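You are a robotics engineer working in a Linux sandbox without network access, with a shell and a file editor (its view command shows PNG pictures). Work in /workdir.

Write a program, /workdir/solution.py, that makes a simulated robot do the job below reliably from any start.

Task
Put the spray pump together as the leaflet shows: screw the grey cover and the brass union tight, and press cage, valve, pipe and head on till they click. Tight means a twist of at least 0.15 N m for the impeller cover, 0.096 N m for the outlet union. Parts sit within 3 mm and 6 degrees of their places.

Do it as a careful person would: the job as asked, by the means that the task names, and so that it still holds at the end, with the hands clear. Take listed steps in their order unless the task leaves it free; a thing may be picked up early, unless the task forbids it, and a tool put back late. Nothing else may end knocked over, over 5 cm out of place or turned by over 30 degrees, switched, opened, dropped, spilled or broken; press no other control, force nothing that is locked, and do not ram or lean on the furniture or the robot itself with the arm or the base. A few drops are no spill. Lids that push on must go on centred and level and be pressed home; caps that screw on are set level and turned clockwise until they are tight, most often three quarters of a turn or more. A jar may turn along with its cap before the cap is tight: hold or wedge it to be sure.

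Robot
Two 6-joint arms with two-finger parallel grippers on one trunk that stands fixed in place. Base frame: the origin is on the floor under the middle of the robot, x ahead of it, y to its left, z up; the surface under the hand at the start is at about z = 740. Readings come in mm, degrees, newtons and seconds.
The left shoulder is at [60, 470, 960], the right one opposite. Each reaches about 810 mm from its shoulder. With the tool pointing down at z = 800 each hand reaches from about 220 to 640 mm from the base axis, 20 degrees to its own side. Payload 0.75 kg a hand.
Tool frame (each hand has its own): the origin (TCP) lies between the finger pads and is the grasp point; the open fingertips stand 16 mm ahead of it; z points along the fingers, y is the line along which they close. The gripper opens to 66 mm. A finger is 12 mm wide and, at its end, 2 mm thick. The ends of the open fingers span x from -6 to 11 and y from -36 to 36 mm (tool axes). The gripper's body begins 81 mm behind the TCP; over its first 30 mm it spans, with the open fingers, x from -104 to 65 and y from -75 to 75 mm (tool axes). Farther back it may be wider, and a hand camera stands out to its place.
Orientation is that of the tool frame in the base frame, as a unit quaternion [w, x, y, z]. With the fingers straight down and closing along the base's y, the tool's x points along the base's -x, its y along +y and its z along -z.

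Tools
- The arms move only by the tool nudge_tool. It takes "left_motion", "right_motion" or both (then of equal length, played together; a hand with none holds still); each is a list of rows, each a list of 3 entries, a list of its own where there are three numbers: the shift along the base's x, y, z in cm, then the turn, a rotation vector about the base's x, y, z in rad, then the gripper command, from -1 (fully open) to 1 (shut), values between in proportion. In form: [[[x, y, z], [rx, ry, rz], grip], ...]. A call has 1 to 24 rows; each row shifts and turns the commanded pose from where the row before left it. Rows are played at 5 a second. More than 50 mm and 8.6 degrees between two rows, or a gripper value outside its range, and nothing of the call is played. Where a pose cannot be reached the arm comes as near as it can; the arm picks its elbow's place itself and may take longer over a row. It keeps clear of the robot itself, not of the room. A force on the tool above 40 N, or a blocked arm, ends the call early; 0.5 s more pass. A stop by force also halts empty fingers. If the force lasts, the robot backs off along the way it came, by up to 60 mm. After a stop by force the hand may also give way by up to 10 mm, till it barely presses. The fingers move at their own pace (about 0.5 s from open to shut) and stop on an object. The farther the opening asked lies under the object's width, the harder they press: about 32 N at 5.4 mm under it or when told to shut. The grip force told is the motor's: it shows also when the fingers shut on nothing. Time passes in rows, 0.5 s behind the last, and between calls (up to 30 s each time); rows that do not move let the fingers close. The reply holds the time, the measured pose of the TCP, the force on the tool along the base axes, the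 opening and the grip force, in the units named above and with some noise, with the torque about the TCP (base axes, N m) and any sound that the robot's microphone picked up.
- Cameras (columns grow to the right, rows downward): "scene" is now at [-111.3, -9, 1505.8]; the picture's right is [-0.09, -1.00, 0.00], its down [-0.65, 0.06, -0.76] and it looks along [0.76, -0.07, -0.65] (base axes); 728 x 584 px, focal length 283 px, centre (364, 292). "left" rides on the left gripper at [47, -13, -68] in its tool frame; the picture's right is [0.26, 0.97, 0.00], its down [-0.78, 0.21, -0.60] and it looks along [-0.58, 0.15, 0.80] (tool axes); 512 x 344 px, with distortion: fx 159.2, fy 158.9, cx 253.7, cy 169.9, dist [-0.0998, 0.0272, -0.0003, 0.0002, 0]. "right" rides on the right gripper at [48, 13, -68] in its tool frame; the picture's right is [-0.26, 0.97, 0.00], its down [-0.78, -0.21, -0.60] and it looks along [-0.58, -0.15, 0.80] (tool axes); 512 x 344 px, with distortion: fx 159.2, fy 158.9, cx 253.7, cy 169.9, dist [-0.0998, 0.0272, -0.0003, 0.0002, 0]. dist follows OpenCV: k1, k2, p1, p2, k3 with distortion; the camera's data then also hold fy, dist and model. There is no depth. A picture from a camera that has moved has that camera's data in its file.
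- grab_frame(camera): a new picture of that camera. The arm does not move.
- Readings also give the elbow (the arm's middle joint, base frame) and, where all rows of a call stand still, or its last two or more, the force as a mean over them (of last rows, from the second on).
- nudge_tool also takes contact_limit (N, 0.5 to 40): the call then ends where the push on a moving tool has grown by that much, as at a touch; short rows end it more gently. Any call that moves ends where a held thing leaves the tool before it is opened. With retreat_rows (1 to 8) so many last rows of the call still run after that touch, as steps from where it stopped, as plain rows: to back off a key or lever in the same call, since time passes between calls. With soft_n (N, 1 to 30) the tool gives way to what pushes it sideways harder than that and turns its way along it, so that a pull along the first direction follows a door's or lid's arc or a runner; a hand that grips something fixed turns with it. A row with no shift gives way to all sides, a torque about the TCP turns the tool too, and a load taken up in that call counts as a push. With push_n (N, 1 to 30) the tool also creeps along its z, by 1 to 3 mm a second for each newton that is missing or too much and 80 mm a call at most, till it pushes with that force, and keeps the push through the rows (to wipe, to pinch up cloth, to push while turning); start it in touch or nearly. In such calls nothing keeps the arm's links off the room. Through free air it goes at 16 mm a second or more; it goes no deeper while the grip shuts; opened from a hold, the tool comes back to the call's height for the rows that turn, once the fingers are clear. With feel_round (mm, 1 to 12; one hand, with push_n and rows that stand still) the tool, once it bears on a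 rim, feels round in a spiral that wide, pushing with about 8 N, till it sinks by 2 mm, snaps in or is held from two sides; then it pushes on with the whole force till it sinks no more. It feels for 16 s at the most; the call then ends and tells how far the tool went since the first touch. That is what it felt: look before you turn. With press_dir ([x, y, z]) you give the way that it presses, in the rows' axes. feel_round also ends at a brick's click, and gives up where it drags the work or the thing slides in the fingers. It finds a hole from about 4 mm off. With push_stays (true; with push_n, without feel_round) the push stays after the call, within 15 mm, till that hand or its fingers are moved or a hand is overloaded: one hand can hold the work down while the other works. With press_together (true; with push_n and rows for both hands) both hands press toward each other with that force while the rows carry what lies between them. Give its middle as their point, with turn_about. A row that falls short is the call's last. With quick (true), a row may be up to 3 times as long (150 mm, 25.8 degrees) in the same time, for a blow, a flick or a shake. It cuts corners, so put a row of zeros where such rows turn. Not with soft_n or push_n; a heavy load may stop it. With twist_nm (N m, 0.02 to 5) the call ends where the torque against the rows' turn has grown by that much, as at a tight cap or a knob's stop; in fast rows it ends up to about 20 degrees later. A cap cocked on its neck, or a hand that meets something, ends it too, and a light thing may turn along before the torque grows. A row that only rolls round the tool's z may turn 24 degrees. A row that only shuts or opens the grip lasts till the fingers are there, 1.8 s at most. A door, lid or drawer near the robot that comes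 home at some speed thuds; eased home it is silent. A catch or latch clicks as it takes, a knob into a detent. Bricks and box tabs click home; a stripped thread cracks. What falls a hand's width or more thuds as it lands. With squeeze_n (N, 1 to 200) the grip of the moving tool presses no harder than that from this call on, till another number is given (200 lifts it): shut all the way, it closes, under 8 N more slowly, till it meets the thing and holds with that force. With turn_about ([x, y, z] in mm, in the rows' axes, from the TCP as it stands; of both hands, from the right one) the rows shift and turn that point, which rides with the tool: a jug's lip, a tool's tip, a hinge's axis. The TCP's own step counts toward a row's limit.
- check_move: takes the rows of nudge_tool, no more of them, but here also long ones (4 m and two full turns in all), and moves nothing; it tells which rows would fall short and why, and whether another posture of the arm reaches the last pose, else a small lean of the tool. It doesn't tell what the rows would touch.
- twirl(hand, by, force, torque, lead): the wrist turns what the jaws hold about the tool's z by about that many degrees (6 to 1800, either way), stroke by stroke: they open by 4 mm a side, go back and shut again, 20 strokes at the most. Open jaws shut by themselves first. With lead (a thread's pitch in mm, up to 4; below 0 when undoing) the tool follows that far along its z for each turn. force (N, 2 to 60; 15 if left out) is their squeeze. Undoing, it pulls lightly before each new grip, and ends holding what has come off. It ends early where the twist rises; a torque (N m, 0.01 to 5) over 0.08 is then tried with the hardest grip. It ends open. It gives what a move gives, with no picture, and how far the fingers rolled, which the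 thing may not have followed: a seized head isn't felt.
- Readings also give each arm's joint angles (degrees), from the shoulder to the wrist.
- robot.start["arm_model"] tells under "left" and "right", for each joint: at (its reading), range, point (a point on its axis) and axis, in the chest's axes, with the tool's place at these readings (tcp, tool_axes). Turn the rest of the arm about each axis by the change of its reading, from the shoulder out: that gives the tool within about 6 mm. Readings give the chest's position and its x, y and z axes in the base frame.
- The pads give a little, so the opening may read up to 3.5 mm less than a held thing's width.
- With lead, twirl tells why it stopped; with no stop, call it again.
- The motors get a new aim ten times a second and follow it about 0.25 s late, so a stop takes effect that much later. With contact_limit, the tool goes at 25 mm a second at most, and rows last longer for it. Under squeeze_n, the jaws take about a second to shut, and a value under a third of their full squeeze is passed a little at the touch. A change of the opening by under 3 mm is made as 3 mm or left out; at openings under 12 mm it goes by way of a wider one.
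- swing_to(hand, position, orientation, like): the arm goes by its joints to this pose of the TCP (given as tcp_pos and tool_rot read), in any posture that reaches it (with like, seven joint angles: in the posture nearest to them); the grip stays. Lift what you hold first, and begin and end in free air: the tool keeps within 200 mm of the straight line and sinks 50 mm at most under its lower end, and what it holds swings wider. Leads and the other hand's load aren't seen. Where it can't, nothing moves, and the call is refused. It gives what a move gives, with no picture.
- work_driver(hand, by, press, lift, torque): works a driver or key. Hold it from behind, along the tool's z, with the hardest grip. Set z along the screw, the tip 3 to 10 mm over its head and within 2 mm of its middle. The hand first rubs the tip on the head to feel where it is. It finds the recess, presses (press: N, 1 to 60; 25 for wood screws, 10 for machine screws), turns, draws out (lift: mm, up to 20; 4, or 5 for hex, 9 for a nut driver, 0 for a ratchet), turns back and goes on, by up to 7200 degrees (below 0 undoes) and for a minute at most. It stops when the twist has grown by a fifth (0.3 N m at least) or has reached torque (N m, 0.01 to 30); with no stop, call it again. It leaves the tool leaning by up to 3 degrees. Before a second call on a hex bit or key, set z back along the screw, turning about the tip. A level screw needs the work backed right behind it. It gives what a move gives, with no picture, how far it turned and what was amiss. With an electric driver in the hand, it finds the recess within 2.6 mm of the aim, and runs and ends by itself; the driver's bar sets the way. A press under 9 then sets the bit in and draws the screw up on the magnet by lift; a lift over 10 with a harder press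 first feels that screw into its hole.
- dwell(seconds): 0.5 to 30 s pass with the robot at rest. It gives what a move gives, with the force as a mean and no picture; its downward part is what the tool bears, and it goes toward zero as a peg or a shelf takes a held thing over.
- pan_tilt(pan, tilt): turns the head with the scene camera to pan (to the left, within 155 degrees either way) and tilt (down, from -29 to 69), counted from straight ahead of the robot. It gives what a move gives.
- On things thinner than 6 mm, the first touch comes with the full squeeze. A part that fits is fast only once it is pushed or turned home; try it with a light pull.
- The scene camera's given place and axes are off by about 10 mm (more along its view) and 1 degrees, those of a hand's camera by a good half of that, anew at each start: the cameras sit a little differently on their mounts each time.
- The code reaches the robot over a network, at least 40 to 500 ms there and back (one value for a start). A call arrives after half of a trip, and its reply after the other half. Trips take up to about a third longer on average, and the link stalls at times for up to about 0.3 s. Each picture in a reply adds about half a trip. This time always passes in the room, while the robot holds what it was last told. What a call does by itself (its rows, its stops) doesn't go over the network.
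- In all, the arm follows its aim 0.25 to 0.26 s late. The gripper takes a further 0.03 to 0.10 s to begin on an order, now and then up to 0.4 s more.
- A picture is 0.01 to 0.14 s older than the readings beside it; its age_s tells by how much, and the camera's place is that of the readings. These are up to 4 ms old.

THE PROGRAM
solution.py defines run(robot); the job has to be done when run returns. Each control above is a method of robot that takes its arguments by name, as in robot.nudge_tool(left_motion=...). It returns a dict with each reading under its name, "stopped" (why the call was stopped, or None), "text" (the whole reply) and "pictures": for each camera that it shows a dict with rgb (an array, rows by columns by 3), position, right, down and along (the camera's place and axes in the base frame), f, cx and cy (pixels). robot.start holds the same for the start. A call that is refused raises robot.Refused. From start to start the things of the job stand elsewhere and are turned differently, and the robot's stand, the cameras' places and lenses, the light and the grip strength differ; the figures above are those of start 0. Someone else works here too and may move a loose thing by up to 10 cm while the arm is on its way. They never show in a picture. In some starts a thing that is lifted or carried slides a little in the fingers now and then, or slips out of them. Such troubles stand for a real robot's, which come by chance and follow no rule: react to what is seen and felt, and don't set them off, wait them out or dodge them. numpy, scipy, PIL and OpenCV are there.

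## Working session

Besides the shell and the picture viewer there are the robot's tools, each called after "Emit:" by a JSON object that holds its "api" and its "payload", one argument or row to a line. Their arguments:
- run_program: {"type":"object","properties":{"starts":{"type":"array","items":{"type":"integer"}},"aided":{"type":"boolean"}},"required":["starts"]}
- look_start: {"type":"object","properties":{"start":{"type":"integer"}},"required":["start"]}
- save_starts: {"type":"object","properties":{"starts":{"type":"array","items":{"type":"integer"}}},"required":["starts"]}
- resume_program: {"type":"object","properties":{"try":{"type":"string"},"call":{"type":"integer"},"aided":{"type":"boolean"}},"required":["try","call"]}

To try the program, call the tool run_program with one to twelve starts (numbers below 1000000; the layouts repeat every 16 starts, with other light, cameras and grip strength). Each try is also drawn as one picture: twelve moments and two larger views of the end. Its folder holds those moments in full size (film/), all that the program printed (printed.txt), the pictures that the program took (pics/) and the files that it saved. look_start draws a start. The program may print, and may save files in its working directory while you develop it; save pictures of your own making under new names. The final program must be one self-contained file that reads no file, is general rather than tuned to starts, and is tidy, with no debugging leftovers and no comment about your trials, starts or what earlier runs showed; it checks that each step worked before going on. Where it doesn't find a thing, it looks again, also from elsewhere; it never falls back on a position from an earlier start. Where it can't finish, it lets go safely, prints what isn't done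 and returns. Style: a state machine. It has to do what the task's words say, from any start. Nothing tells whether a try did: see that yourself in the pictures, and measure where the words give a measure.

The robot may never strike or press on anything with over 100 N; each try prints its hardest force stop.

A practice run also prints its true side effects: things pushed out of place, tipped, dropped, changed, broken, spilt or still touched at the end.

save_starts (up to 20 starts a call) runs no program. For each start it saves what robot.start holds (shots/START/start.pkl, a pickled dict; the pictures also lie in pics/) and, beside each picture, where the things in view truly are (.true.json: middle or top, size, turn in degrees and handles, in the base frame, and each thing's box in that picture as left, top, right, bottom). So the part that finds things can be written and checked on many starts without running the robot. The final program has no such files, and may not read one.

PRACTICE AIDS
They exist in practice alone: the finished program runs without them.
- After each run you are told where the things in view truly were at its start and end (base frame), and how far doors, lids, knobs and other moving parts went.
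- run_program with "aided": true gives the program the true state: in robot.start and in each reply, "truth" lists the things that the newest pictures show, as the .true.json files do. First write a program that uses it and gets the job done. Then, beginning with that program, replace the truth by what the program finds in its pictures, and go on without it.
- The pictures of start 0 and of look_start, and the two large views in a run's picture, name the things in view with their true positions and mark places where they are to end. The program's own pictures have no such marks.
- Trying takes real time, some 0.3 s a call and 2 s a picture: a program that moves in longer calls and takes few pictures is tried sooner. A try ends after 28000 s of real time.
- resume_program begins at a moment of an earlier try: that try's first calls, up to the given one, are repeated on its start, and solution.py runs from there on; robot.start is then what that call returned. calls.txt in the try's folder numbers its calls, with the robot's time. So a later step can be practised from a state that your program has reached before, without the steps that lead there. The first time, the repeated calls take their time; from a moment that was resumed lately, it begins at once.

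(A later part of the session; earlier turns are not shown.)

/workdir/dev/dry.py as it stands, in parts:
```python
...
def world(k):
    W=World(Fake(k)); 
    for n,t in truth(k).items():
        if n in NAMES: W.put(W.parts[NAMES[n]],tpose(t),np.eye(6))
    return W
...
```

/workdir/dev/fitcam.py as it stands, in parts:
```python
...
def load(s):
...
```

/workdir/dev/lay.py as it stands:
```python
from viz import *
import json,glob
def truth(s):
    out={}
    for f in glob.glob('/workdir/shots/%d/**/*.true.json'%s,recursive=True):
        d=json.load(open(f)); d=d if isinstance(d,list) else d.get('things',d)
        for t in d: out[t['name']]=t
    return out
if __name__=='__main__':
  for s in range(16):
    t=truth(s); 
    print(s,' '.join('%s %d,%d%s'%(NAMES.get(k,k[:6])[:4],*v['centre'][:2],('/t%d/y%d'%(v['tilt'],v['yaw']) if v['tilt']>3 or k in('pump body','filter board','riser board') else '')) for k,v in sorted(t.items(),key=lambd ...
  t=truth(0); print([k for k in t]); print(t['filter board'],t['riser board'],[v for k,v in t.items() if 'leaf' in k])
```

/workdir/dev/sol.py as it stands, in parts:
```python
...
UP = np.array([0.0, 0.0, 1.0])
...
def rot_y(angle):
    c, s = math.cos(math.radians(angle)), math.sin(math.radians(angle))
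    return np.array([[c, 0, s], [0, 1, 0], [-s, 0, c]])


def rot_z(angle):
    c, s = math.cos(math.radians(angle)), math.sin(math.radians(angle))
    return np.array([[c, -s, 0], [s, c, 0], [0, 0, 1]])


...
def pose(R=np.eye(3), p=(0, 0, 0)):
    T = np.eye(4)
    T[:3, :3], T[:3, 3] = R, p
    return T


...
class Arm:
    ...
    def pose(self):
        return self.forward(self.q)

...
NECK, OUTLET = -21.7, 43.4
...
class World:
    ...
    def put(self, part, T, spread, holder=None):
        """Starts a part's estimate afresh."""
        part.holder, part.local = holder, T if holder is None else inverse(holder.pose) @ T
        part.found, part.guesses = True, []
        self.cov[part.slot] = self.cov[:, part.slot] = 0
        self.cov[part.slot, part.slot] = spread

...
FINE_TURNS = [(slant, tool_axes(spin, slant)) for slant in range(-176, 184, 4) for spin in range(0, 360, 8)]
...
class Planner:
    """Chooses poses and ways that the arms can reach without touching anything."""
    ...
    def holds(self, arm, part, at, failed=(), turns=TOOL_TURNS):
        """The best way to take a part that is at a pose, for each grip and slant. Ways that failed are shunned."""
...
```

```bash
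cd /workdir/runs && for d in 068_*; do echo -n "$d "; grep "ASSESS head" $d/log.txt | tail -1; done; sed -n '/INSERT head/,$p' 068_start121/log.txt; ls 068_start121/ck* | tr '\n' ' '; ls 068_start109/ck* | tr '\n' ' '
```

```text
068_start101 [1085] ASSESS head est[ -0.4  -0.7 154. ]/2 true[  0.    0.3 154. ]/0
068_start109 [1108] ASSESS head est[ -1.7  -2.6 154.8]/2 true[ -1.4  -1.5 154. ]/2
068_start111 [990] ASSESS head est[  0.2  -0.1 154.2]/1 true[  0.   -0.5 154. ]/1
068_start113 [1199] ASSESS head est[ -0.8   0.7 154.6]/5 true[  0.3   0.3 154. ]/2
068_start118 [1081] ASSESS head est[  0.7  -1.4 153.9]/1 true[ -0.   -0.6 154. ]/1
068_start119 [1109] ASSESS head est[ -0.6  -0.8 153.6]/2 true[  0.7   0.1 154. ]/2
068_start120 [1035] ASSESS head est[ -1.3   0.2 153.6]/3 true[ -0.    0.4 154. ]/0
068_start121 [1302] ASSESS head est[ -3.6  -0.2 154. ]/4 true[ -3.  -0. 154.]/4
068_start122 [1049] ASSESS head est[  0.4   0.7 155.1]/4 true[  0.2   2.2 154. ]/1
068_start123 [1143] ASSESS head est[ -0.9  -0.9 153.5]/4 true[ -0.3   0.3 154. ]/0
068_start124 [1162] ASSESS head est[  1.1  -0.1 153.5]/2 true[  1.    1.4 154. ]/1
068_start126 [1168] ASSESS head est[  1.4  -2.1 154.7]/5 true[ -0.4  -0.7 154. ]/1
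[1187] INSERT head t=1696 cpu=191
[1189]   held gap 36.1 F 1.0 est[ -1.8   1.7 196.9]/4 true[ -3.   4. 198.]/0 pad[ 0.6  0.3 22. ] axis[  4.   4. -57.] head 0.92/37/0.8 body 0.71/135/0.5 pipe 0.94/60/2.0
[1214]   touch F [-1.2 -0.3  6.1] short by [1.  1.1 3. ]
[1215]   held gap 36.1 F 6.1 est[  0.1   0.1 164.3]/1 true[ -1.   2. 166.]/4 pad[ 0.6  0.2 22. ] axis[  5.   4. -57.] head 0.90/37/0.3 body 0.57/138/0.6 pipe 0.81/31/1.7
[1216]     press 6 [0.3 0.1 7.9] [312.  -43.  939.8]
[1217]     press 10 [-2.3 -2.2  8.2] [310.5 -44.  939.2]
[1218]     press 14 [ 2.7  3.9 15.8] [309.7 -45.  939.4]
[1219]     press 18 [-1.3 -1.6 16.3] [310.1 -44.5 939.4]
[1220]     press 22 [ 3.5  4.3 24.2] [309.6 -44.7 939.3]
[1221]     press 26 [-1.3 -0.6 22.9] [310.3 -43.8 939.2]
[1222]     press 30 [ 0.4  1.4 29.3] [309.  -44.5 939. ]
[1223]     press 34 [-0.5  1.3 34.9] [309.3 -43.9 938.9]
[1224]     press 37 [-0.6  0.5 35.5] [308.4 -43.9 938.8]
[1227] LOCATE head t=1747 cpu=195
[1229]   unseen head head 0.45/79/1.7
[1231]   adopt head est[ -4.    6.7 163.2]/29 true[ -5.  10. 159.]/41
[1234]   jump head 4.2/10 est[ -6.    9.3 161. ]/39 true[ -5.  10. 159.]/41 head 0.78/62/2.1
[1234] ASSESS head est[ -5.9   9.2 160.8]/39 true[ -5.  10. 159.]/41
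[1234] FETCH head t=1768 cpu=199
[1234]   hold left slant -20 cost 4 direct 25.5
[1237]   jump head 5.1/3 est[ -3.2   8.1 156.7]/42 true[ -5.  10. 159.]/41 head 0.98/50/1.8
[1250]   took gap 36.7 F 2.2 pad[ 1.3  0.  25.4] axis[ 20.   0. -53.] head 1.00/35/1.3
[1252]   held gap 36.7 F -1.8 est[ -3.6   9.  193.9]/42 true[ -6.  11. 196.]/40 pad[ 1.4  0.1 25.6] axis[ 20.   0. -53.] head 1.00/35/0.2
[1252] INSERT head t=1796 cpu=202
[1255]   held gap 36.7 F -2.7 est[-14.8  13.8 197. ]/1 true[-13.  15. 200.]/2 pad[ 1.7  0.2 25.1] axis[ 21.  -1. -53.] head 0.86/37/1.0 body 0.68/97/1.1 pipe 0.66/54/1.2
[1287]   held gap 36.7 F 1.6 est[ -0.7   2.4 162.8]/1 true[  1.   3. 166.]/4 pad[ 1.6  0.4 25.5] axis[ 22.  -0. -53.] head 0.71/38/0.5 body 0.96/24/0.5 pipe 0.00/0/0.0
[1288]     press 6 [-1.   1.8 -0.7] [305.4 -33.1 939.7]
[1289]     press 10 [ 1.9 -4.8  9.2] [303.7 -30.9 935.5]
[1290]     press 14 [ 0.2 -1.  10.6] [304. -31. 935.]
[1291]     press 18 [ 2.1 -3.5 18.5] [303.7 -31.2 932.2]
[1292]     press 22 [-0.3  1.2 16.9] [303.8 -31.7 932. ]
[1293]     press 26 [ 0.9 -3.3 22.8] [301.7 -30.5 928.9]
[1294]     ! nudge_tool  heard: snap
[1294]     press 30 [-0.2 -0.6 30.2] [301.3 -31.6 927.6]
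[1297] LOCATE head t=1853 cpu=204
[1302] ASSESS head est[ -3.6  -0.2 154. ]/4 true[ -3.  -0. 154.]/4
[1302] ACCEPT head t=1865 cpu=206
[1302] FINISH body t=1865 cpu=206
068_start121/ck_1076.pkl 068_start121/ck_1153.pkl 068_start121/ck_1302.pkl 068_start121/ck_142.pkl 068_start121/ck_204.pkl 068_start121/ck_29.pkl 068_start121/ck_353.pkl 068_start121/ck_461.pkl 068_start121/ck_548.pkl 068_start121/ck_618.pkl 068_start121/ck_73.pkl 068_start121/ck_989.pkl 068_start109/ck_1045.pkl 068_start109/ck_1108.pkl 068_start109/ck_165.pkl 068_start109/ck_235.pkl 068_start109/ck_31.pkl 068_start109/ck_384.pkl 068_start109/ck_493.pkl 068_start109/ck_587.pkl 068_start109/ck_668.pkl 068_start109/ck_82.pkl 068_start109/ck_893.pkl 068_start109/ck_980.pkl 
```

```bash
cd /workdir && cat src/d_sight.py src/e_x_find.py; cat dev/lib.py dev/viz.py | head -70
```

```text
# ------------------------------------------------------------------ pictures

# Colours as log(red / green) and log(blue / green), taken against those of the table's wood.
TINTS = {"grey": (-0.17, 0.27), "red": (0.7, 0.05), "blue": (-0.8, 0.95), "teal": (-0.85, 0.28), "yellow": (0.05, -1.05)}
SCATTER = np.random.default_rng(0).normal(size=(2400, 6))


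def sample(image, pixels):
    flat = np.clip(pixels, -9, 2000).reshape(-1, pixels.shape[-2], 2).astype(np.float32)
    return cv2.remap(image, flat, None, cv2.INTER_LINEAR).reshape(*pixels.shape[:-1], *image.shape[2:])


def grown(mask, by):
    return cv2.dilate(mask, cv2.getStructuringElement(cv2.MORPH_ELLIPSE, (2 * by + 1, 2 * by + 1)))


def window(image, corner, shape):
    """A part of an image, with zeros where it reaches beyond the image."""
    move = np.array([[1, 0, -corner[0]], [0, 1, -corner[1]]], float)
    return cv2.warpAffine(image, move, (int(shape[1]), int(shape[0])), flags=cv2.INTER_NEAREST)


class Picture:
    """A hand camera's picture, with the means to lay shapes over it. Shapes are posed in the camera's frame."""

    def __init__(self, shot):
        self.focal = np.array([shot["f"], shot.get("fy", shot["f"])])
        self.centre = np.array([shot["cx"], shot["cy"]]) - 0.5
        self.lens = np.array(shot.get("dist", np.zeros(5)))
        self.rgb = cv2.GaussianBlur(shot["rgb"].astype(np.float32), (0, 0), 0.7)
        logs = np.log(self.rgb + 18)
        self.tones = np.dstack([np.sqrt(self.rgb.mean(2) + 18) / 5.5, 1.5 * (logs[..., 0] - logs[..., 1]),
                                1.5 * (logs[..., 2] - logs[..., 1])])
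        soft = cv2.GaussianBlur(self.tones, (0, 0), 1.0)
        self.slopes = cv2.Sobel(soft, -1, 1, 0) / 4, cv2.Sobel(soft, -1, 0, 1) / 4
        self.free = np.pad(np.ones(np.array(self.rgb.shape[:2]) - 4, np.float32), 2)
        self.table, self.colour, self.light, self.stains = None, None, None, {}

    def pixels(self, points):
        depth = np.maximum(points[..., 2], 1e-3)
        x, y = np.clip(points[..., 0] / depth, -3, 3), np.clip(points[..., 1] / depth, -3, 3)
        k1, k2, p1, p2, _ = self.lens
        r = x * x + y * y
        gain = 1 + k1 * r + k2 * r * r
        return np.stack([x * gain + 2 * p1 * x * y + p2 * (r + 2 * x * x),
                         y * gain + p1 * (r + 2 * y * y) + 2 * p2 * x * y], -1) * self.focal + self.centre

    def rays(self, pixels):
        K = np.array([[self.focal[0], 0, self.centre[0]], [0, self.focal[1], self.centre[1]], [0, 0, 1]])
        flat = cv2.undistortPoints(np.array(pixels, float).reshape(-1, 1, 2), K, self.lens)[:, 0]
        return unit(np.c_[flat, np.ones(len(flat))])

    def blank(self, hulls):
        """Leaves out the parts of the picture that convex hulls cover."""
        covered = np.zeros(self.free.shape, np.uint8)
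        for hull in hulls:
            flat = np.clip(hull[:, :2] / np.maximum(hull[:, 2:], 2), -30, 30).astype(np.float32)
            corners = cv2.convexHull(flat)[:, 0]
            rim = np.concatenate([np.linspace(a, b, 40) for a, b in zip(corners, np.roll(corners, -1, 0))])
            cv2.fillPoly(covered, [np.round(self.pixels(np.c_[rim, np.ones(len(rim))])).astype(np.int32)], 1)
        self.free[grown(covered, 2) > 0] = 0

    def balance(self, camera):
        """Marks where the picture shows the work area, and takes its colours against the wood there."""
        height, width = self.free.shape
        grid = np.stack(np.meshgrid(np.arange(1.5, width, 4), np.arange(1.5, height, 4)), -1)
        rays = (self.rays(grid) @ camera[:3, :3].T).reshape(*grid.shape[:2], 3)
        spots = camera[:2, 3] + rays[..., :2] * (BOARD - camera[2, 3]) / np.minimum(rays[..., 2:], -1e-3)
        inside = ((spots > WORK_AREA[0]) & (spots < WORK_AREA[1])).all(-1).astype(np.uint8)
        self.table = cv2.resize(inside, (width, height), interpolation=cv2.INTER_NEAREST) * self.free > 0
        logs = np.log(cv2.GaussianBlur(self.rgb, (0, 0), 0.7) + 3)
        self.colour, self.light = logs[..., [0, 2]] - logs[..., [1]], logs.mean(2)
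        colours = self.colour[self.table if self.table.sum() > 2000 else self.free > 0][::7]
        woody = (np.abs(colours - [0.25, -0.4]) < [0.15, 0.25]).all(1)
        self.colour -= np.median(colours[woody] if woody.sum() > 100 else colours, 0)
        woody = ((np.abs(self.colour - [0.06, -0.12]) < [0.14, 0.22]).all(2) * self.free)[..., None]
        self.colour -= cv2.blur(self.colour * woody, (41, 41)) / (cv2.blur(woody, (41, 41))[..., None] + 0.1)

    def stain(self, tint):
        """How much each pixel has of a tint, from 0 to 1."""
        if tint not in self.stains:
            own = np.array(TINTS[tint], np.float32)
            share = self.colour @ own / (own @ own)
            astray = np.linalg.norm(self.colour - np.clip(share, 0, 1 + norm(own))[..., None] * own, axis=2) / norm(own)
            self.stains[tint] = np.clip((share - 0.2) / 0.4, 0, 1) * np.clip((0.6 - astray) / 0.25, 0, 1)
        return self.stains[tint]

    def silhouette(self, solids, M, margin=6):
        """The mask of solids at pose M in a window round them, and that window's upper left pixel."""
        rims = [np.clip(self.pixels(apply(M, solid.rims)), -300, 800) for solid in solids]
        every = np.concatenate([rim.reshape(-1, 2) for rim in rims])
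        corner = np.floor(every.min(0)).astype(int) - margin
        mask = np.zeros((np.ceil(every.max(0)).astype(int) + margin + 1 - corner)[::-1], np.uint8)
        for solid, rim in zip(solids, rims):
            rim = np.round((rim - corner) * 4).astype(np.int32)
            for k in range(len(rim) - 1):
                cv2.fillConvexPoly(mask, cv2.convexHull(rim[k:k + 2].reshape(-1, 2)), 1, shift=2)
            if solid.outline[0, 0] > 0:
                low, high = (cv2.fillConvexPoly(np.zeros_like(mask), cv2.convexHull(end), 1, shift=2) for end in rim[[0, -1]])
                mask[(low & high) > 0] = 0
        return mask, corner

    def slide(self, stain, solids, M, box):
        """Slides a silhouette about a box of pixels: how well it covers the stain at best, and the shift for that."""
        mask, corner = self.silhouette(solids, M)
        band = grown(mask, 5) - grown(mask, 1)
        size = np.array(mask.shape[::-1])
        reach = np.abs(box - size) // 2 + 5
        pattern = (mask / max(mask.sum(), 1) - band / max(band.sum(), 1)).astype(np.float32)
        scores = cv2.matchTemplate(window(stain, corner - reach, (size + 2 * reach)[::-1]), pattern, cv2.TM_CCORR)
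        _, best, _, where = cv2.minMaxLoc(scores)
        return best, where - reach

    def likeness(self, stain, solids, M):
        """How much of the stain a silhouette holds, how much lies round it, and how much lighter it is than that."""
        mask, corner = self.silhouette(solids, M)
        stain, free, light = (window(image, corner, mask.shape) for image in (stain, self.free, self.light))
        inside = (mask > 0) & (free > 0)
        band = (grown(mask, 6) > grown(mask, 2)) & (free > 0)
        if inside.sum() < 10 or band.sum() < 10:
            return 0.0, 0.0, 0.0
        return stain[inside].mean(), stain[band].mean(), np.median(light[inside]) - np.median(light[band])

    def outline(self, solids, M, others=()):
        """The visible edge points of solids at pose M: places, pixels, normals, their gain for a twist, weights."""
        eye = inverse(M)[:3, 3]
        points, tangents, outward, weights = (np.concatenate(c) for c in zip(*[s.edges(eye) for s in solids if s.sharp]))
        seen = apply(M, points)
        keep = np.nonzero((weights > 0) & (seen[:, 2] > 12) & (sample(self.free, self.pixels(seen)) > 0.99))[0]
        for screens, N in [(solids, M), *others]:
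            back = inverse(N)
            for screen in screens:
                if len(keep) and isinstance(screen, Solid):
                    keep = keep[~screen.hides(apply(back, seen[keep]), back[:3, 3])]
        pixels = self.pixels(seen[keep])
        gain = np.stack([(self.pixels(seen[keep] + 0.01 * axis) - pixels) / 0.01 for axis in M[:3, :3].T], -1)
        normals = unit(np.einsum("nij,nj->ni", gain, tangents[keep])[:, ::-1] * [1, -1])
        normals *= np.where(np.einsum("ni,nij,nj->n", normals, gain, outward[keep]) < 0, -1, 1)[:, None]
        gain = np.einsum("ni,nij->nj", normals, gain)
        return points[keep], pixels, normals, np.c_[gain, np.cross(points[keep], gain)], weights[keep]

    def profile(self, pixels, normals, reach):
        """Steps along the normals, how much the picture changes at each, and how clear an edge peaks there (0 to 1)."""
        steps = np.arange(-reach - 1, reach + 1.01, 0.5)
        across, along = normals[:, None], normals[:, None, ::-1] * [-1, 1]
        probes = pixels[:, None] + across * steps[:, None]
        change = sum(sample(self.tones, probes + 0.6 * across + k * along) - sample(self.tones, probes - 0.6 * across + k * along)
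                     for k in (-1, 0, 1)) / 3
        strength = np.linalg.norm(change, axis=2) * (sample(self.free, probes) > 0.99)
        before, at, after = strength[:, :-2], strength[:, 1:-1], strength[:, 2:]
        peaks = (at > before) & (at >= after) & (before > 0) & (after > 0)
        return steps, strength, np.pad(peaks * np.clip((at - 0.025) / 0.08, 0, 1), ((0, 0), (1, 1)))

    def match(self, pixels, normals, reach):
        """How far along each normal the picture's nearest clear edge lies, and how clear it is."""
        steps, strength, clear = self.profile(pixels, normals, reach)
        merit = (clear > 0) * np.minimum(strength, 0.35) ** 0.7 * np.exp(-0.5 * (steps / (0.6 * reach)) ** 2)
        rows, best = np.arange(len(pixels)), merit[:, 1:-1].argmax(1) + 1
        a, b, c = (strength[rows, best + k] for k in (-1, 0, 1))
        return np.where(clear[rows, best] > 0, steps[best] + 0.25 * (a - c) / np.minimum(a - 2 * b + c, -1e-6), 0), clear[rows, best]

    def search(self, solids, M, spread, others=()):
        """The twist within the spread whose shift lays the outline best on the picture's edges."""
        points, _, normals, gain, weights = self.outline(solids, M, others)
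        if len(points) < 8:
            return np.zeros(6)
        variances, axes = np.linalg.eigh(spread[:3, :3])
        axes = axes * np.sqrt(np.maximum(variances, 1e-9))
        counts = 3 * np.sqrt(((gain[:, :3] @ axes) ** 2).mean(0)) / 1.1
        counts = np.round(counts / max(1, (np.prod(2 * counts + 1) / 5000) ** (1 / 3))).astype(int)
        grid = np.stack(np.meshgrid(*[np.arange(-n, n + 1) * 3 / max(n, 1) for n in counts]), -1).reshape(-1, 3)
        grid = grid[np.linalg.norm(grid, axis=1) < 3.3]
        some = slice(None, None, max(1, len(points) // 90))
        pixels = self.pixels(apply(M, points[some] + (grid @ axes.T)[:, None]))
        slope = sum(sample(self.slopes[k], pixels) * normals[some, k:k + 1] for k in (0, 1))
        edgy = np.where(sample(self.free, pixels) > 0.99, np.minimum(np.linalg.norm(slope, axis=2), 0.15) / 0.15, 0.25)
        merit = edgy @ weights[some] / weights[some].sum() - 0.01 * (grid ** 2).sum(1)
        return spread[:, :3] @ np.linalg.solve(spread[:3, :3], axes @ grid[merit.argmax()])

    def explore(self, solids, M, spread, others, twist):
        """The best of many twists about a first one, each rated by the edges that lie along the outline's normals."""
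        _, pixels, normals, gain, weights = self.outline(solids, M @ from_twist(twist), others)
        if len(pixels) < 8:
            return twist
        some = slice(None, None, max(1, len(pixels) // 70))
        steps, _, clear = self.profile(pixels[some], normals[some], 10)
        gain, weights, prior = gain[some], weights[some] / weights[some].sum(), np.linalg.inv(spread + 1e-9 * np.eye(6))
        cloud = np.linalg.cholesky(np.linalg.inv(prior / 1.4 ** 2 + gain.T @ (gain * weights[:, None]) / 2.0 ** 2)).T
        best = twist[None]
        for width, scatter, kept in ((1.3, 1.0, 30), (0.9, 0.3, 10), (0.7, 0.12, 1)):
            edgy = (clear[:, None] * np.exp(-0.5 * ((steps[:, None] - steps) / width) ** 2)).max(2)
            tries = np.vstack([best, np.resize(best, SCATTER.shape) + scatter * SCATTER @ cloud])
            at = np.clip(((tries - twist) @ gain.T - steps[0]) * 2 + 0.5, 0, len(steps) - 1).astype(int)
            merit = edgy[np.arange(len(gain)), at] @ weights - 0.012 * ((tries @ prior) * tries).sum(1)
            best = tries[np.argsort(-merit)[:kept]]
        return best[0]

    def fit(self, solids, M, spread, others=(), twist=None):
        """Fits solids that are believed at M, within a spread, to the picture's edges."""
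        if twist is None:
            twist = self.explore(solids, M, spread, others, self.search(solids, M, spread, others))
        prior = np.zeros((9, 9))
        prior[:6, :6] = np.linalg.inv(spread + 1e-9 * np.eye(6))
        prior[6:, 6:] = np.diag(1 / np.array([0.3, 0.15, 0.15]) ** 2)
        for reach in (2.5, 2, 2, 2):
            _, pixels, normals, gain, weights = self.outline(solids, M @ from_twist(twist), others)
            if len(pixels) < 8:
                return Fit(M, 0.0, 0.0, 0.0, np.zeros((6, 6)), np.zeros(6))
            offsets, clear = self.match(pixels, normals, reach)
            J, wanted, x = np.c_[gain, weights == 1, normals], offsets + gain @ twist, np.r_[twist, 0, 0, 0]
            for _ in range(4):
                trust = clear * weights / (1 + ((wanted - J @ x) / (0.3 * reach)) ** 2) ** 2 / 0.7 ** 2
                H, pull = J.T @ (J * trust[:, None]), J.T @ (trust * wanted)
                x = np.linalg.solve(H + prior, pull)
            twist = x[:6]
        blur = H[:6, 6:] @ np.linalg.inv((H + prior)[6:, 6:])
        agreement = (clear * (np.abs(wanted - J @ x) < 0.8)) @ weights / weights.sum()
        return Fit(M @ from_twist(twist), agreement, weights.sum(), math.sqrt(twist @ prior[:6, :6] @ twist),
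                   H[:6, :6] - blur @ H[6:, :6], pull[:6] - blur @ pull[6:])


Fit = namedtuple("Fit", "pose agreement size surprise information pull")


# ------------------------------------------------------------------ finding loose parts

Guess = namedtuple("Guess", "merit pose")
DISC = np.array([spot for spot in itertools.product(np.linspace(-1, 1, 27), repeat=2) if norm(spot) < 1])


def attitudes(part):
    """The ways in which a loose part may be turned."""
    if part.name == "body":
        return [rot_z(yaw) for yaw in range(0, 360, 12)]
    tilts = (0, 20, 45, 90) if "ring" in part.name or part.name == "seal" else (0, 20, 40, 60, 75, 90, 110, 130, 155, 180)
    return [rot_z(heading) @ rot_y(tilt) for tilt in tilts
            for heading in np.linspace(0, 360, max(1, round(18 * math.sin(math.radians(tilt)))), endpoint=False)]


def oddness(part, R):
    """A handicap for a tilt at which the part needs something to lean on, and a smaller one for not being upright."""
    tilt = angle_between(R[:, 2], UP)
    return min(0.25, min(abs(tilt - rest) for rest in part.rests) / 160) + 0.1 * (abs(tilt - part.rests[0]) > 40)


def wrong_end(picture, part, M):
    """From 0 to 1, how much the cage's end that faces the camera belies its pose: only the closed end is plain."""
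    for height, sign in ((0, -1), (31, 1)) if part.name == "cage" else ():
        pixels = picture.pixels(apply(M, np.c_[23 * DISC, np.full(len(DISC), height)]))
        free = sample(picture.free, pixels) > 0.99
        if sign * unit(inverse(M)[:3, 3] - height * UP)[2] > 0.3 and free.sum() > 100:
            (x, y), light = DISC[free].T, sample(picture.light, pixels)[free]
            shading = np.c_[np.ones(len(x)), x, y, x * x, x * y, y * y]
            darkest = np.percentile(shading @ np.linalg.lstsq(shading, light, rcond=None)[0] - light, 97)
            return np.clip(0.5 + sign * (darkest - 0.3) / 0.08, 0, 1)
    return 0.0


def is_over(body, point):
    return body.found and norm((point - body.middle)[:2]) < 70


def judge(picture, camera, part, T, shift, turn, body):
    """Fits a part, guessed at T, to a picture and rates the result by its edges, its colour and how it rests."""
    if part.name != "body" and angle_between(T[:3, 2], UP) < 5:
        turn = 2
    fit = picture.fit(part.solids, inverse(camera) @ T, part.doubt([shift, shift, max(shift, 4)], turn, T))
    if fit.size < 12:
        return Guess(0.0, T)
    inside, around, shade = picture.likeness(picture.stain(part.tint), part.solids, fit.pose)
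    T = camera @ fit.pose
    lowest = apply(T, part.rims)[:, 2].min()
    afloat = max(0, TABLE - 3 - lowest, lowest - 3 - (BOSS if part.name == "seal" else BOARD))
    if is_over(body, T[:3, 3]):
        afloat = min(afloat, max(0, abs(lowest - DECK - 3) - 10))
    merit = fit.agreement + inside - around - max(0, abs(shade - part.shade) - 0.45) - oddness(part, T[:3, :3]) - afloat / 25
    return Guess(merit - 0.4 * wrong_end(picture, part, fit.pose), T)


def spot(picture, camera, part, body, taken):
    """Guesses at where a picture shows a loose part, the best first. The taken parts are accounted for already."""
    stain = picture.stain(part.tint) * picture.free
    eye, to_camera, half, guesses = camera[:3, 3], inverse(camera), UP * part.height / 2, []
    for other in (other for other in taken if other.tint == part.tint):
        mask, corner = picture.silhouette(other.solids, to_camera @ other.pose)
        stain[window(grown(mask, 2), -corner, stain.shape) > 0] = 0
    blobs = cv2.morphologyEx(((stain > 0.5) & picture.table).astype(np.uint8), cv2.MORPH_OPEN, np.ones((2, 2), np.uint8))
    floors = {"body": [TABLE], "seal": [TABLE + 4, BOSS]}.get(part.name, [TABLE + 5])

    def resting(R, floor, pixel):
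        ray = camera[:3, :3] @ picture.rays(pixel)[0]
        height = floor - ((part.rims - half) @ R[2]).min()
        return pose(R, eye + ray * (height - eye[2]) / min(ray[2], -0.05) - R @ half)

    for *corner, width, height, area in cv2.connectedComponentsWithStats(grown(blobs, 1))[2][1:]:
        box = np.array([width, height])
        pixel = corner + box / 2
        M = to_camera @ resting(np.eye(3), BOARD, pixel)
        if area < 50 or M[2, 3] < 50 or not 0.2 < area / max(picture.silhouette(part.solids, M)[0].sum(), 1) < 6:
            continue
        rough, chosen = [], []
        decks = [DECK] * (part.tint != body.tint and is_over(body, resting(np.eye(3), DECK, pixel)[:3, 3]))
        for R, floor in itertools.product(attitudes(part), floors + decks):
            cover, shift = picture.slide(stain, part.solids, to_camera @ resting(R, floor, pixel), box)
            rough.append(Guess(cover - oddness(part, R) / 2, resting(R, floor, pixel + shift)))
        upright = rough[:len(floors)] if part.rests[0] == 0 else []
        for merit, T in upright + sorted(rough, key=lambda guess: -guess.merit):
            if merit > 0.2 and len(chosen) < 8 and all(differ(part, T, U) for U in chosen):
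                chosen.append(T)
        guesses += [judge(picture, camera, part, T, 2.5, 9, body) for T in chosen]
    if part.name == "cage" and guesses:
        best = max(guesses, key=lambda guess: guess.merit).pose
        guesses.append(judge(picture, camera, part, best @ pose(rot_y(180), 2 * half), 2.5, 9, body))
    return sorted(guesses, key=lambda guess: -guess.merit)


def differ(part, T, U):
    """Whether two poses of a part are not the same but for a small turn."""
    axis, half = 0 if part.name == "body" else 2, UP * part.height / 2
    return angle_between(T[:3, axis], U[:3, axis]) > 17 or norm(apply(T, half) - apply(U, half)) > 12
from viz import *
import pickle,glob,json
class Run:
    def __init__(s,run):
        s.d=d='/workdir/runs/'+run; s.log=pickle.load(open(d+'/log.pkl','rb'))
        s.files=sorted([f for f in glob.glob(d+'/pics/*.png') if not f.split('/')[-1].startswith('000_')],key=lambda f:int(f.split('/')[-1].split('_')[0]))
        if len(s.files)==s.log[-1]['g']+1: s.files=s.files[1:]
    def at(s,c): return next(e for e in s.log if e['n']>=c)
    def pic(s,e,balance=True):
        pic=Picture(dict(e['shot'],rgb=cv2.imread(s.files[e['g']-1])[:,:,::-1]))
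        pic.blank([apply(inverse(e['mount']),h) for k in(-1,1) for h in Finger(k,e['gap']).hulls])
        if balance: pic.balance(e['cam'])
        return pic
def boxat(pic,p,half):
    u=pic.pixels(p); x0=int(np.clip(u[0]-half,0,max(0,512-2*half))); y0=int(np.clip(u[1]-half,0,max(0,344-2*half))); return (x0,y0,min(512,x0+2*half),min(344,y0+2*half))
import sys; sys.path.insert(0,'/workdir/dev')
from sol import *
from mont import mont
NAMES={'pump body':'body','impeller':'impeller','seal ring':'seal','coarse filter ring':'blue ring','fine filter ring':'white ring','impeller cover':'cover','filter cage':'cage','outlet union':'union','check valve':'valve','riser pipe':'pipe','spray head':'head'}
TH={'body':63,'impeller':50,'seal':3.5,'blue ring':14,'white ring':12,'cover':40,'cage':32,'union':34,'valve':40,'pipe':68,'head':30}
np.set_printoptions(precision=1,suppress=True,linewidth=200)
def tpose(t):
    "pose from truth (lying heading = yaw-90; small tilts have unknown direction)"
    n=NAMES[t['name']]; c=np.array(t['centre'],float)
    if t['tilt']<40: R=rot_z(t['yaw'] if n=='body' else 0); 
    else: R=rot_z(t['yaw']-90)@rot_y(t['tilt'])
    if t['tilt']==0: return pose(R,[*c[:2],t['foot_top_z'][0]])
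    return pose(R,c-R[:,2]*TH[n]/2)
def overlay(pic,items,scale=2,box=None,gamma=.7):
    "items: (solids,M,others)"
    im=(255*(pic.rgb[:,:,::-1].clip(0,255)/255.)**gamma).astype(np.uint8); im[pic.free<.5]=im[pic.free<.5]*.75+[50,0,0]
    x0,y0,x1,y1=box or (0,0,512,344); im=cv2.resize(im[y0:y1,x0:x1],None,fx=scale,fy=scale,interpolation=cv2.INTER_CUBIC)
    for so,M,ot in items:
        _,px,_,_,w=pic.outline(so,M,ot)
        for u,k in zip(px,w): cv2.circle(im,tuple(np.round(((u-[x0,y0]+.5)*scale-.5)*8).astype(int)),8,(0,255,0) if k>.9 else (255,0,255),-1,cv2.LINE_AA,3)
    return im
```

```bash
cd /workdir/dev && python3 - <<'E'
import pickle
s=pickle.load(open('../shots/0/start.pkl','rb'))
print(s['arm_model']['left']['range'])
E
cat dry.py; sed -n 248,258p ../src/f_plan.py; grep -n "REACH" ../src/*.py
```

```text
[[-175.0, 175.0], [-104.0, 70.0], [0.0, 0.0], [2.0, 178.0], [-175.0, 175.0], [-105.0, 126.0], [-175.0, 175.0]]
from lay import *
import pickle,time
class Fake:
    def __init__(s,k): s.start=pickle.load(open('/workdir/shots/%d/start.pkl'%k,'rb'))
def world(k):
    W=World(Fake(k)); 
    for n,t in truth(k).items():
        if n in NAMES: W.put(W.parts[NAMES[n]],tpose(t),np.eye(6))
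    return W
if __name__=='__main__':
  for k in eval(sys.argv[1]):
    W=world(k); P=Planner(W); out=[]; t0=time.time()
    for n in ['body',*SEATS]:
        p=W.parts[n]; s=n[:4]
        for it in range(3):
            try: h=P.choose(p,[])
            except Trouble: s+=' NOWAY'; break
            s+=' %s%d/%.0f'%(h.arm.side[0].upper(),h.slant,h.cost)
            if h.direct: break
            W.hand_over(p,None); a=h.arm; loc=inverse(h.tool)@p.pose; q0=p.local; p.holder,p.local=a,loc; land=P.laying(a,p,h.grip.width)@loc; p.holder=None
            tilt=angle_between(land[:3,2],UP); p.local=land
            if n=='body':
                off=wrap(heading_of(land[:3,0])+90); s+='>%d'%off
                if abs(off)<=20.1: break
            else:
                s+='>t%.0f,h%.0f'%(tilt,heading_of(land[:3,2]))
                rest=dict(LANDINGS[n])[round(tilt)]; R=rot_z(heading_of(land[:3,2]))@rot_y(rest); p.local=pose(R,[*land[:2,3],740-(p.rims@R[2]).min()])
        if n!='body': W.put(p,W.body.pose@pose(p=[SEATS[n].x,0,SEATS[n].home]),np.eye(6),W.body)
        out.append(s)
    print(k,'%.0fs'%(time.time()-t0),' | '.join(out),flush=True)
            return norm(spot - BENCHES[0]) + 4 * sum(max(0, far - norm((part.middle - middle)[:2])) for part, far in zip(loose, ranges))

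        return min(BENCHES, key=cost)

    def landings(self, arm, part):
        """Poses at which a part may be set down, each with the cost of going on from there."""
        if part.name == "body":
            bench, turns = self.bench(), [(off, rot_z(BENCH_HEADING + off)) for off in range(-180, 180, 10)]
            return [Setting(abs(off) / 4 + 15 * (abs(off) > 20), pose(R, bench - R[:, 0] * NECK)) for off, R in turns]
        spot, found = self.spare_spot(arm, part), []

../src/b_arm.py:10:FULL_GAP, TIPS, REACH = 66.0, 16.6, 735.0
../src/e_world.py:271:        return (min(norm((middle - arm.shoulder)[:2]) for arm in self.arms) < REACH
```

```bash
cd /workdir/dev && cat > reach.py <<'E'
from dry import *
W=world(9); P=Planner(W)
for n in ['impeller','seal','cover']: W.put(W.parts[n],pose(p=[309,25,790]),np.eye(6))
W.put(W.body,pose(rot_z(-88),[309,3,740]),np.eye(6))
a=W.arms[0]
for n,tilt in [('blue ring',0),('seal',0),('cover',0),('cage',0),('head',0),('head',62),('valve',90),('union',90),('impeller',74),('pipe',90),('body',0)]:
    p=W.parts[n]; old=p.local; o=[]
    for hd in ([0] if tilt==0 else [-34,10,56,146]):
        best=0
        for r in range(690,770,5):
            R=rot_z(hd)@rot_y(tilt); c=np.r_[a.shoulder[:2]+r*rot_z(-38)[:2,0],0]
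            p.local=pose(R,c-R[:,2]*[1,1,0]*p.height/2+UP*(740-(p.rims@R[2]).min()))
            if n=='body': p.local=pose(R,c+UP*740-R[:,0]*NECK)
            if not P.holds(a,p,p.local,(),FINE_TURNS): break
            best=r
        o.append(best)
    print(n,tilt,o,flush=True); p.local=old
E
time python3 reach.py
```

```text
blue ring 0 [725]
seal 0 [725]
cover 0 [740]
cage 0 [735]
head 0 [740]
head 62 [735, 730, 700, 745]
valve 90 [725, 710, 0, 730]
union 90 [725, 710, 0, 725]
impeller 74 [740, 730, 695, 750]
pipe 90 [715, 695, 0, 735]
body 0 [755]
real	0m39.802s
user	0m39.972s
sys	0m0.096s
```

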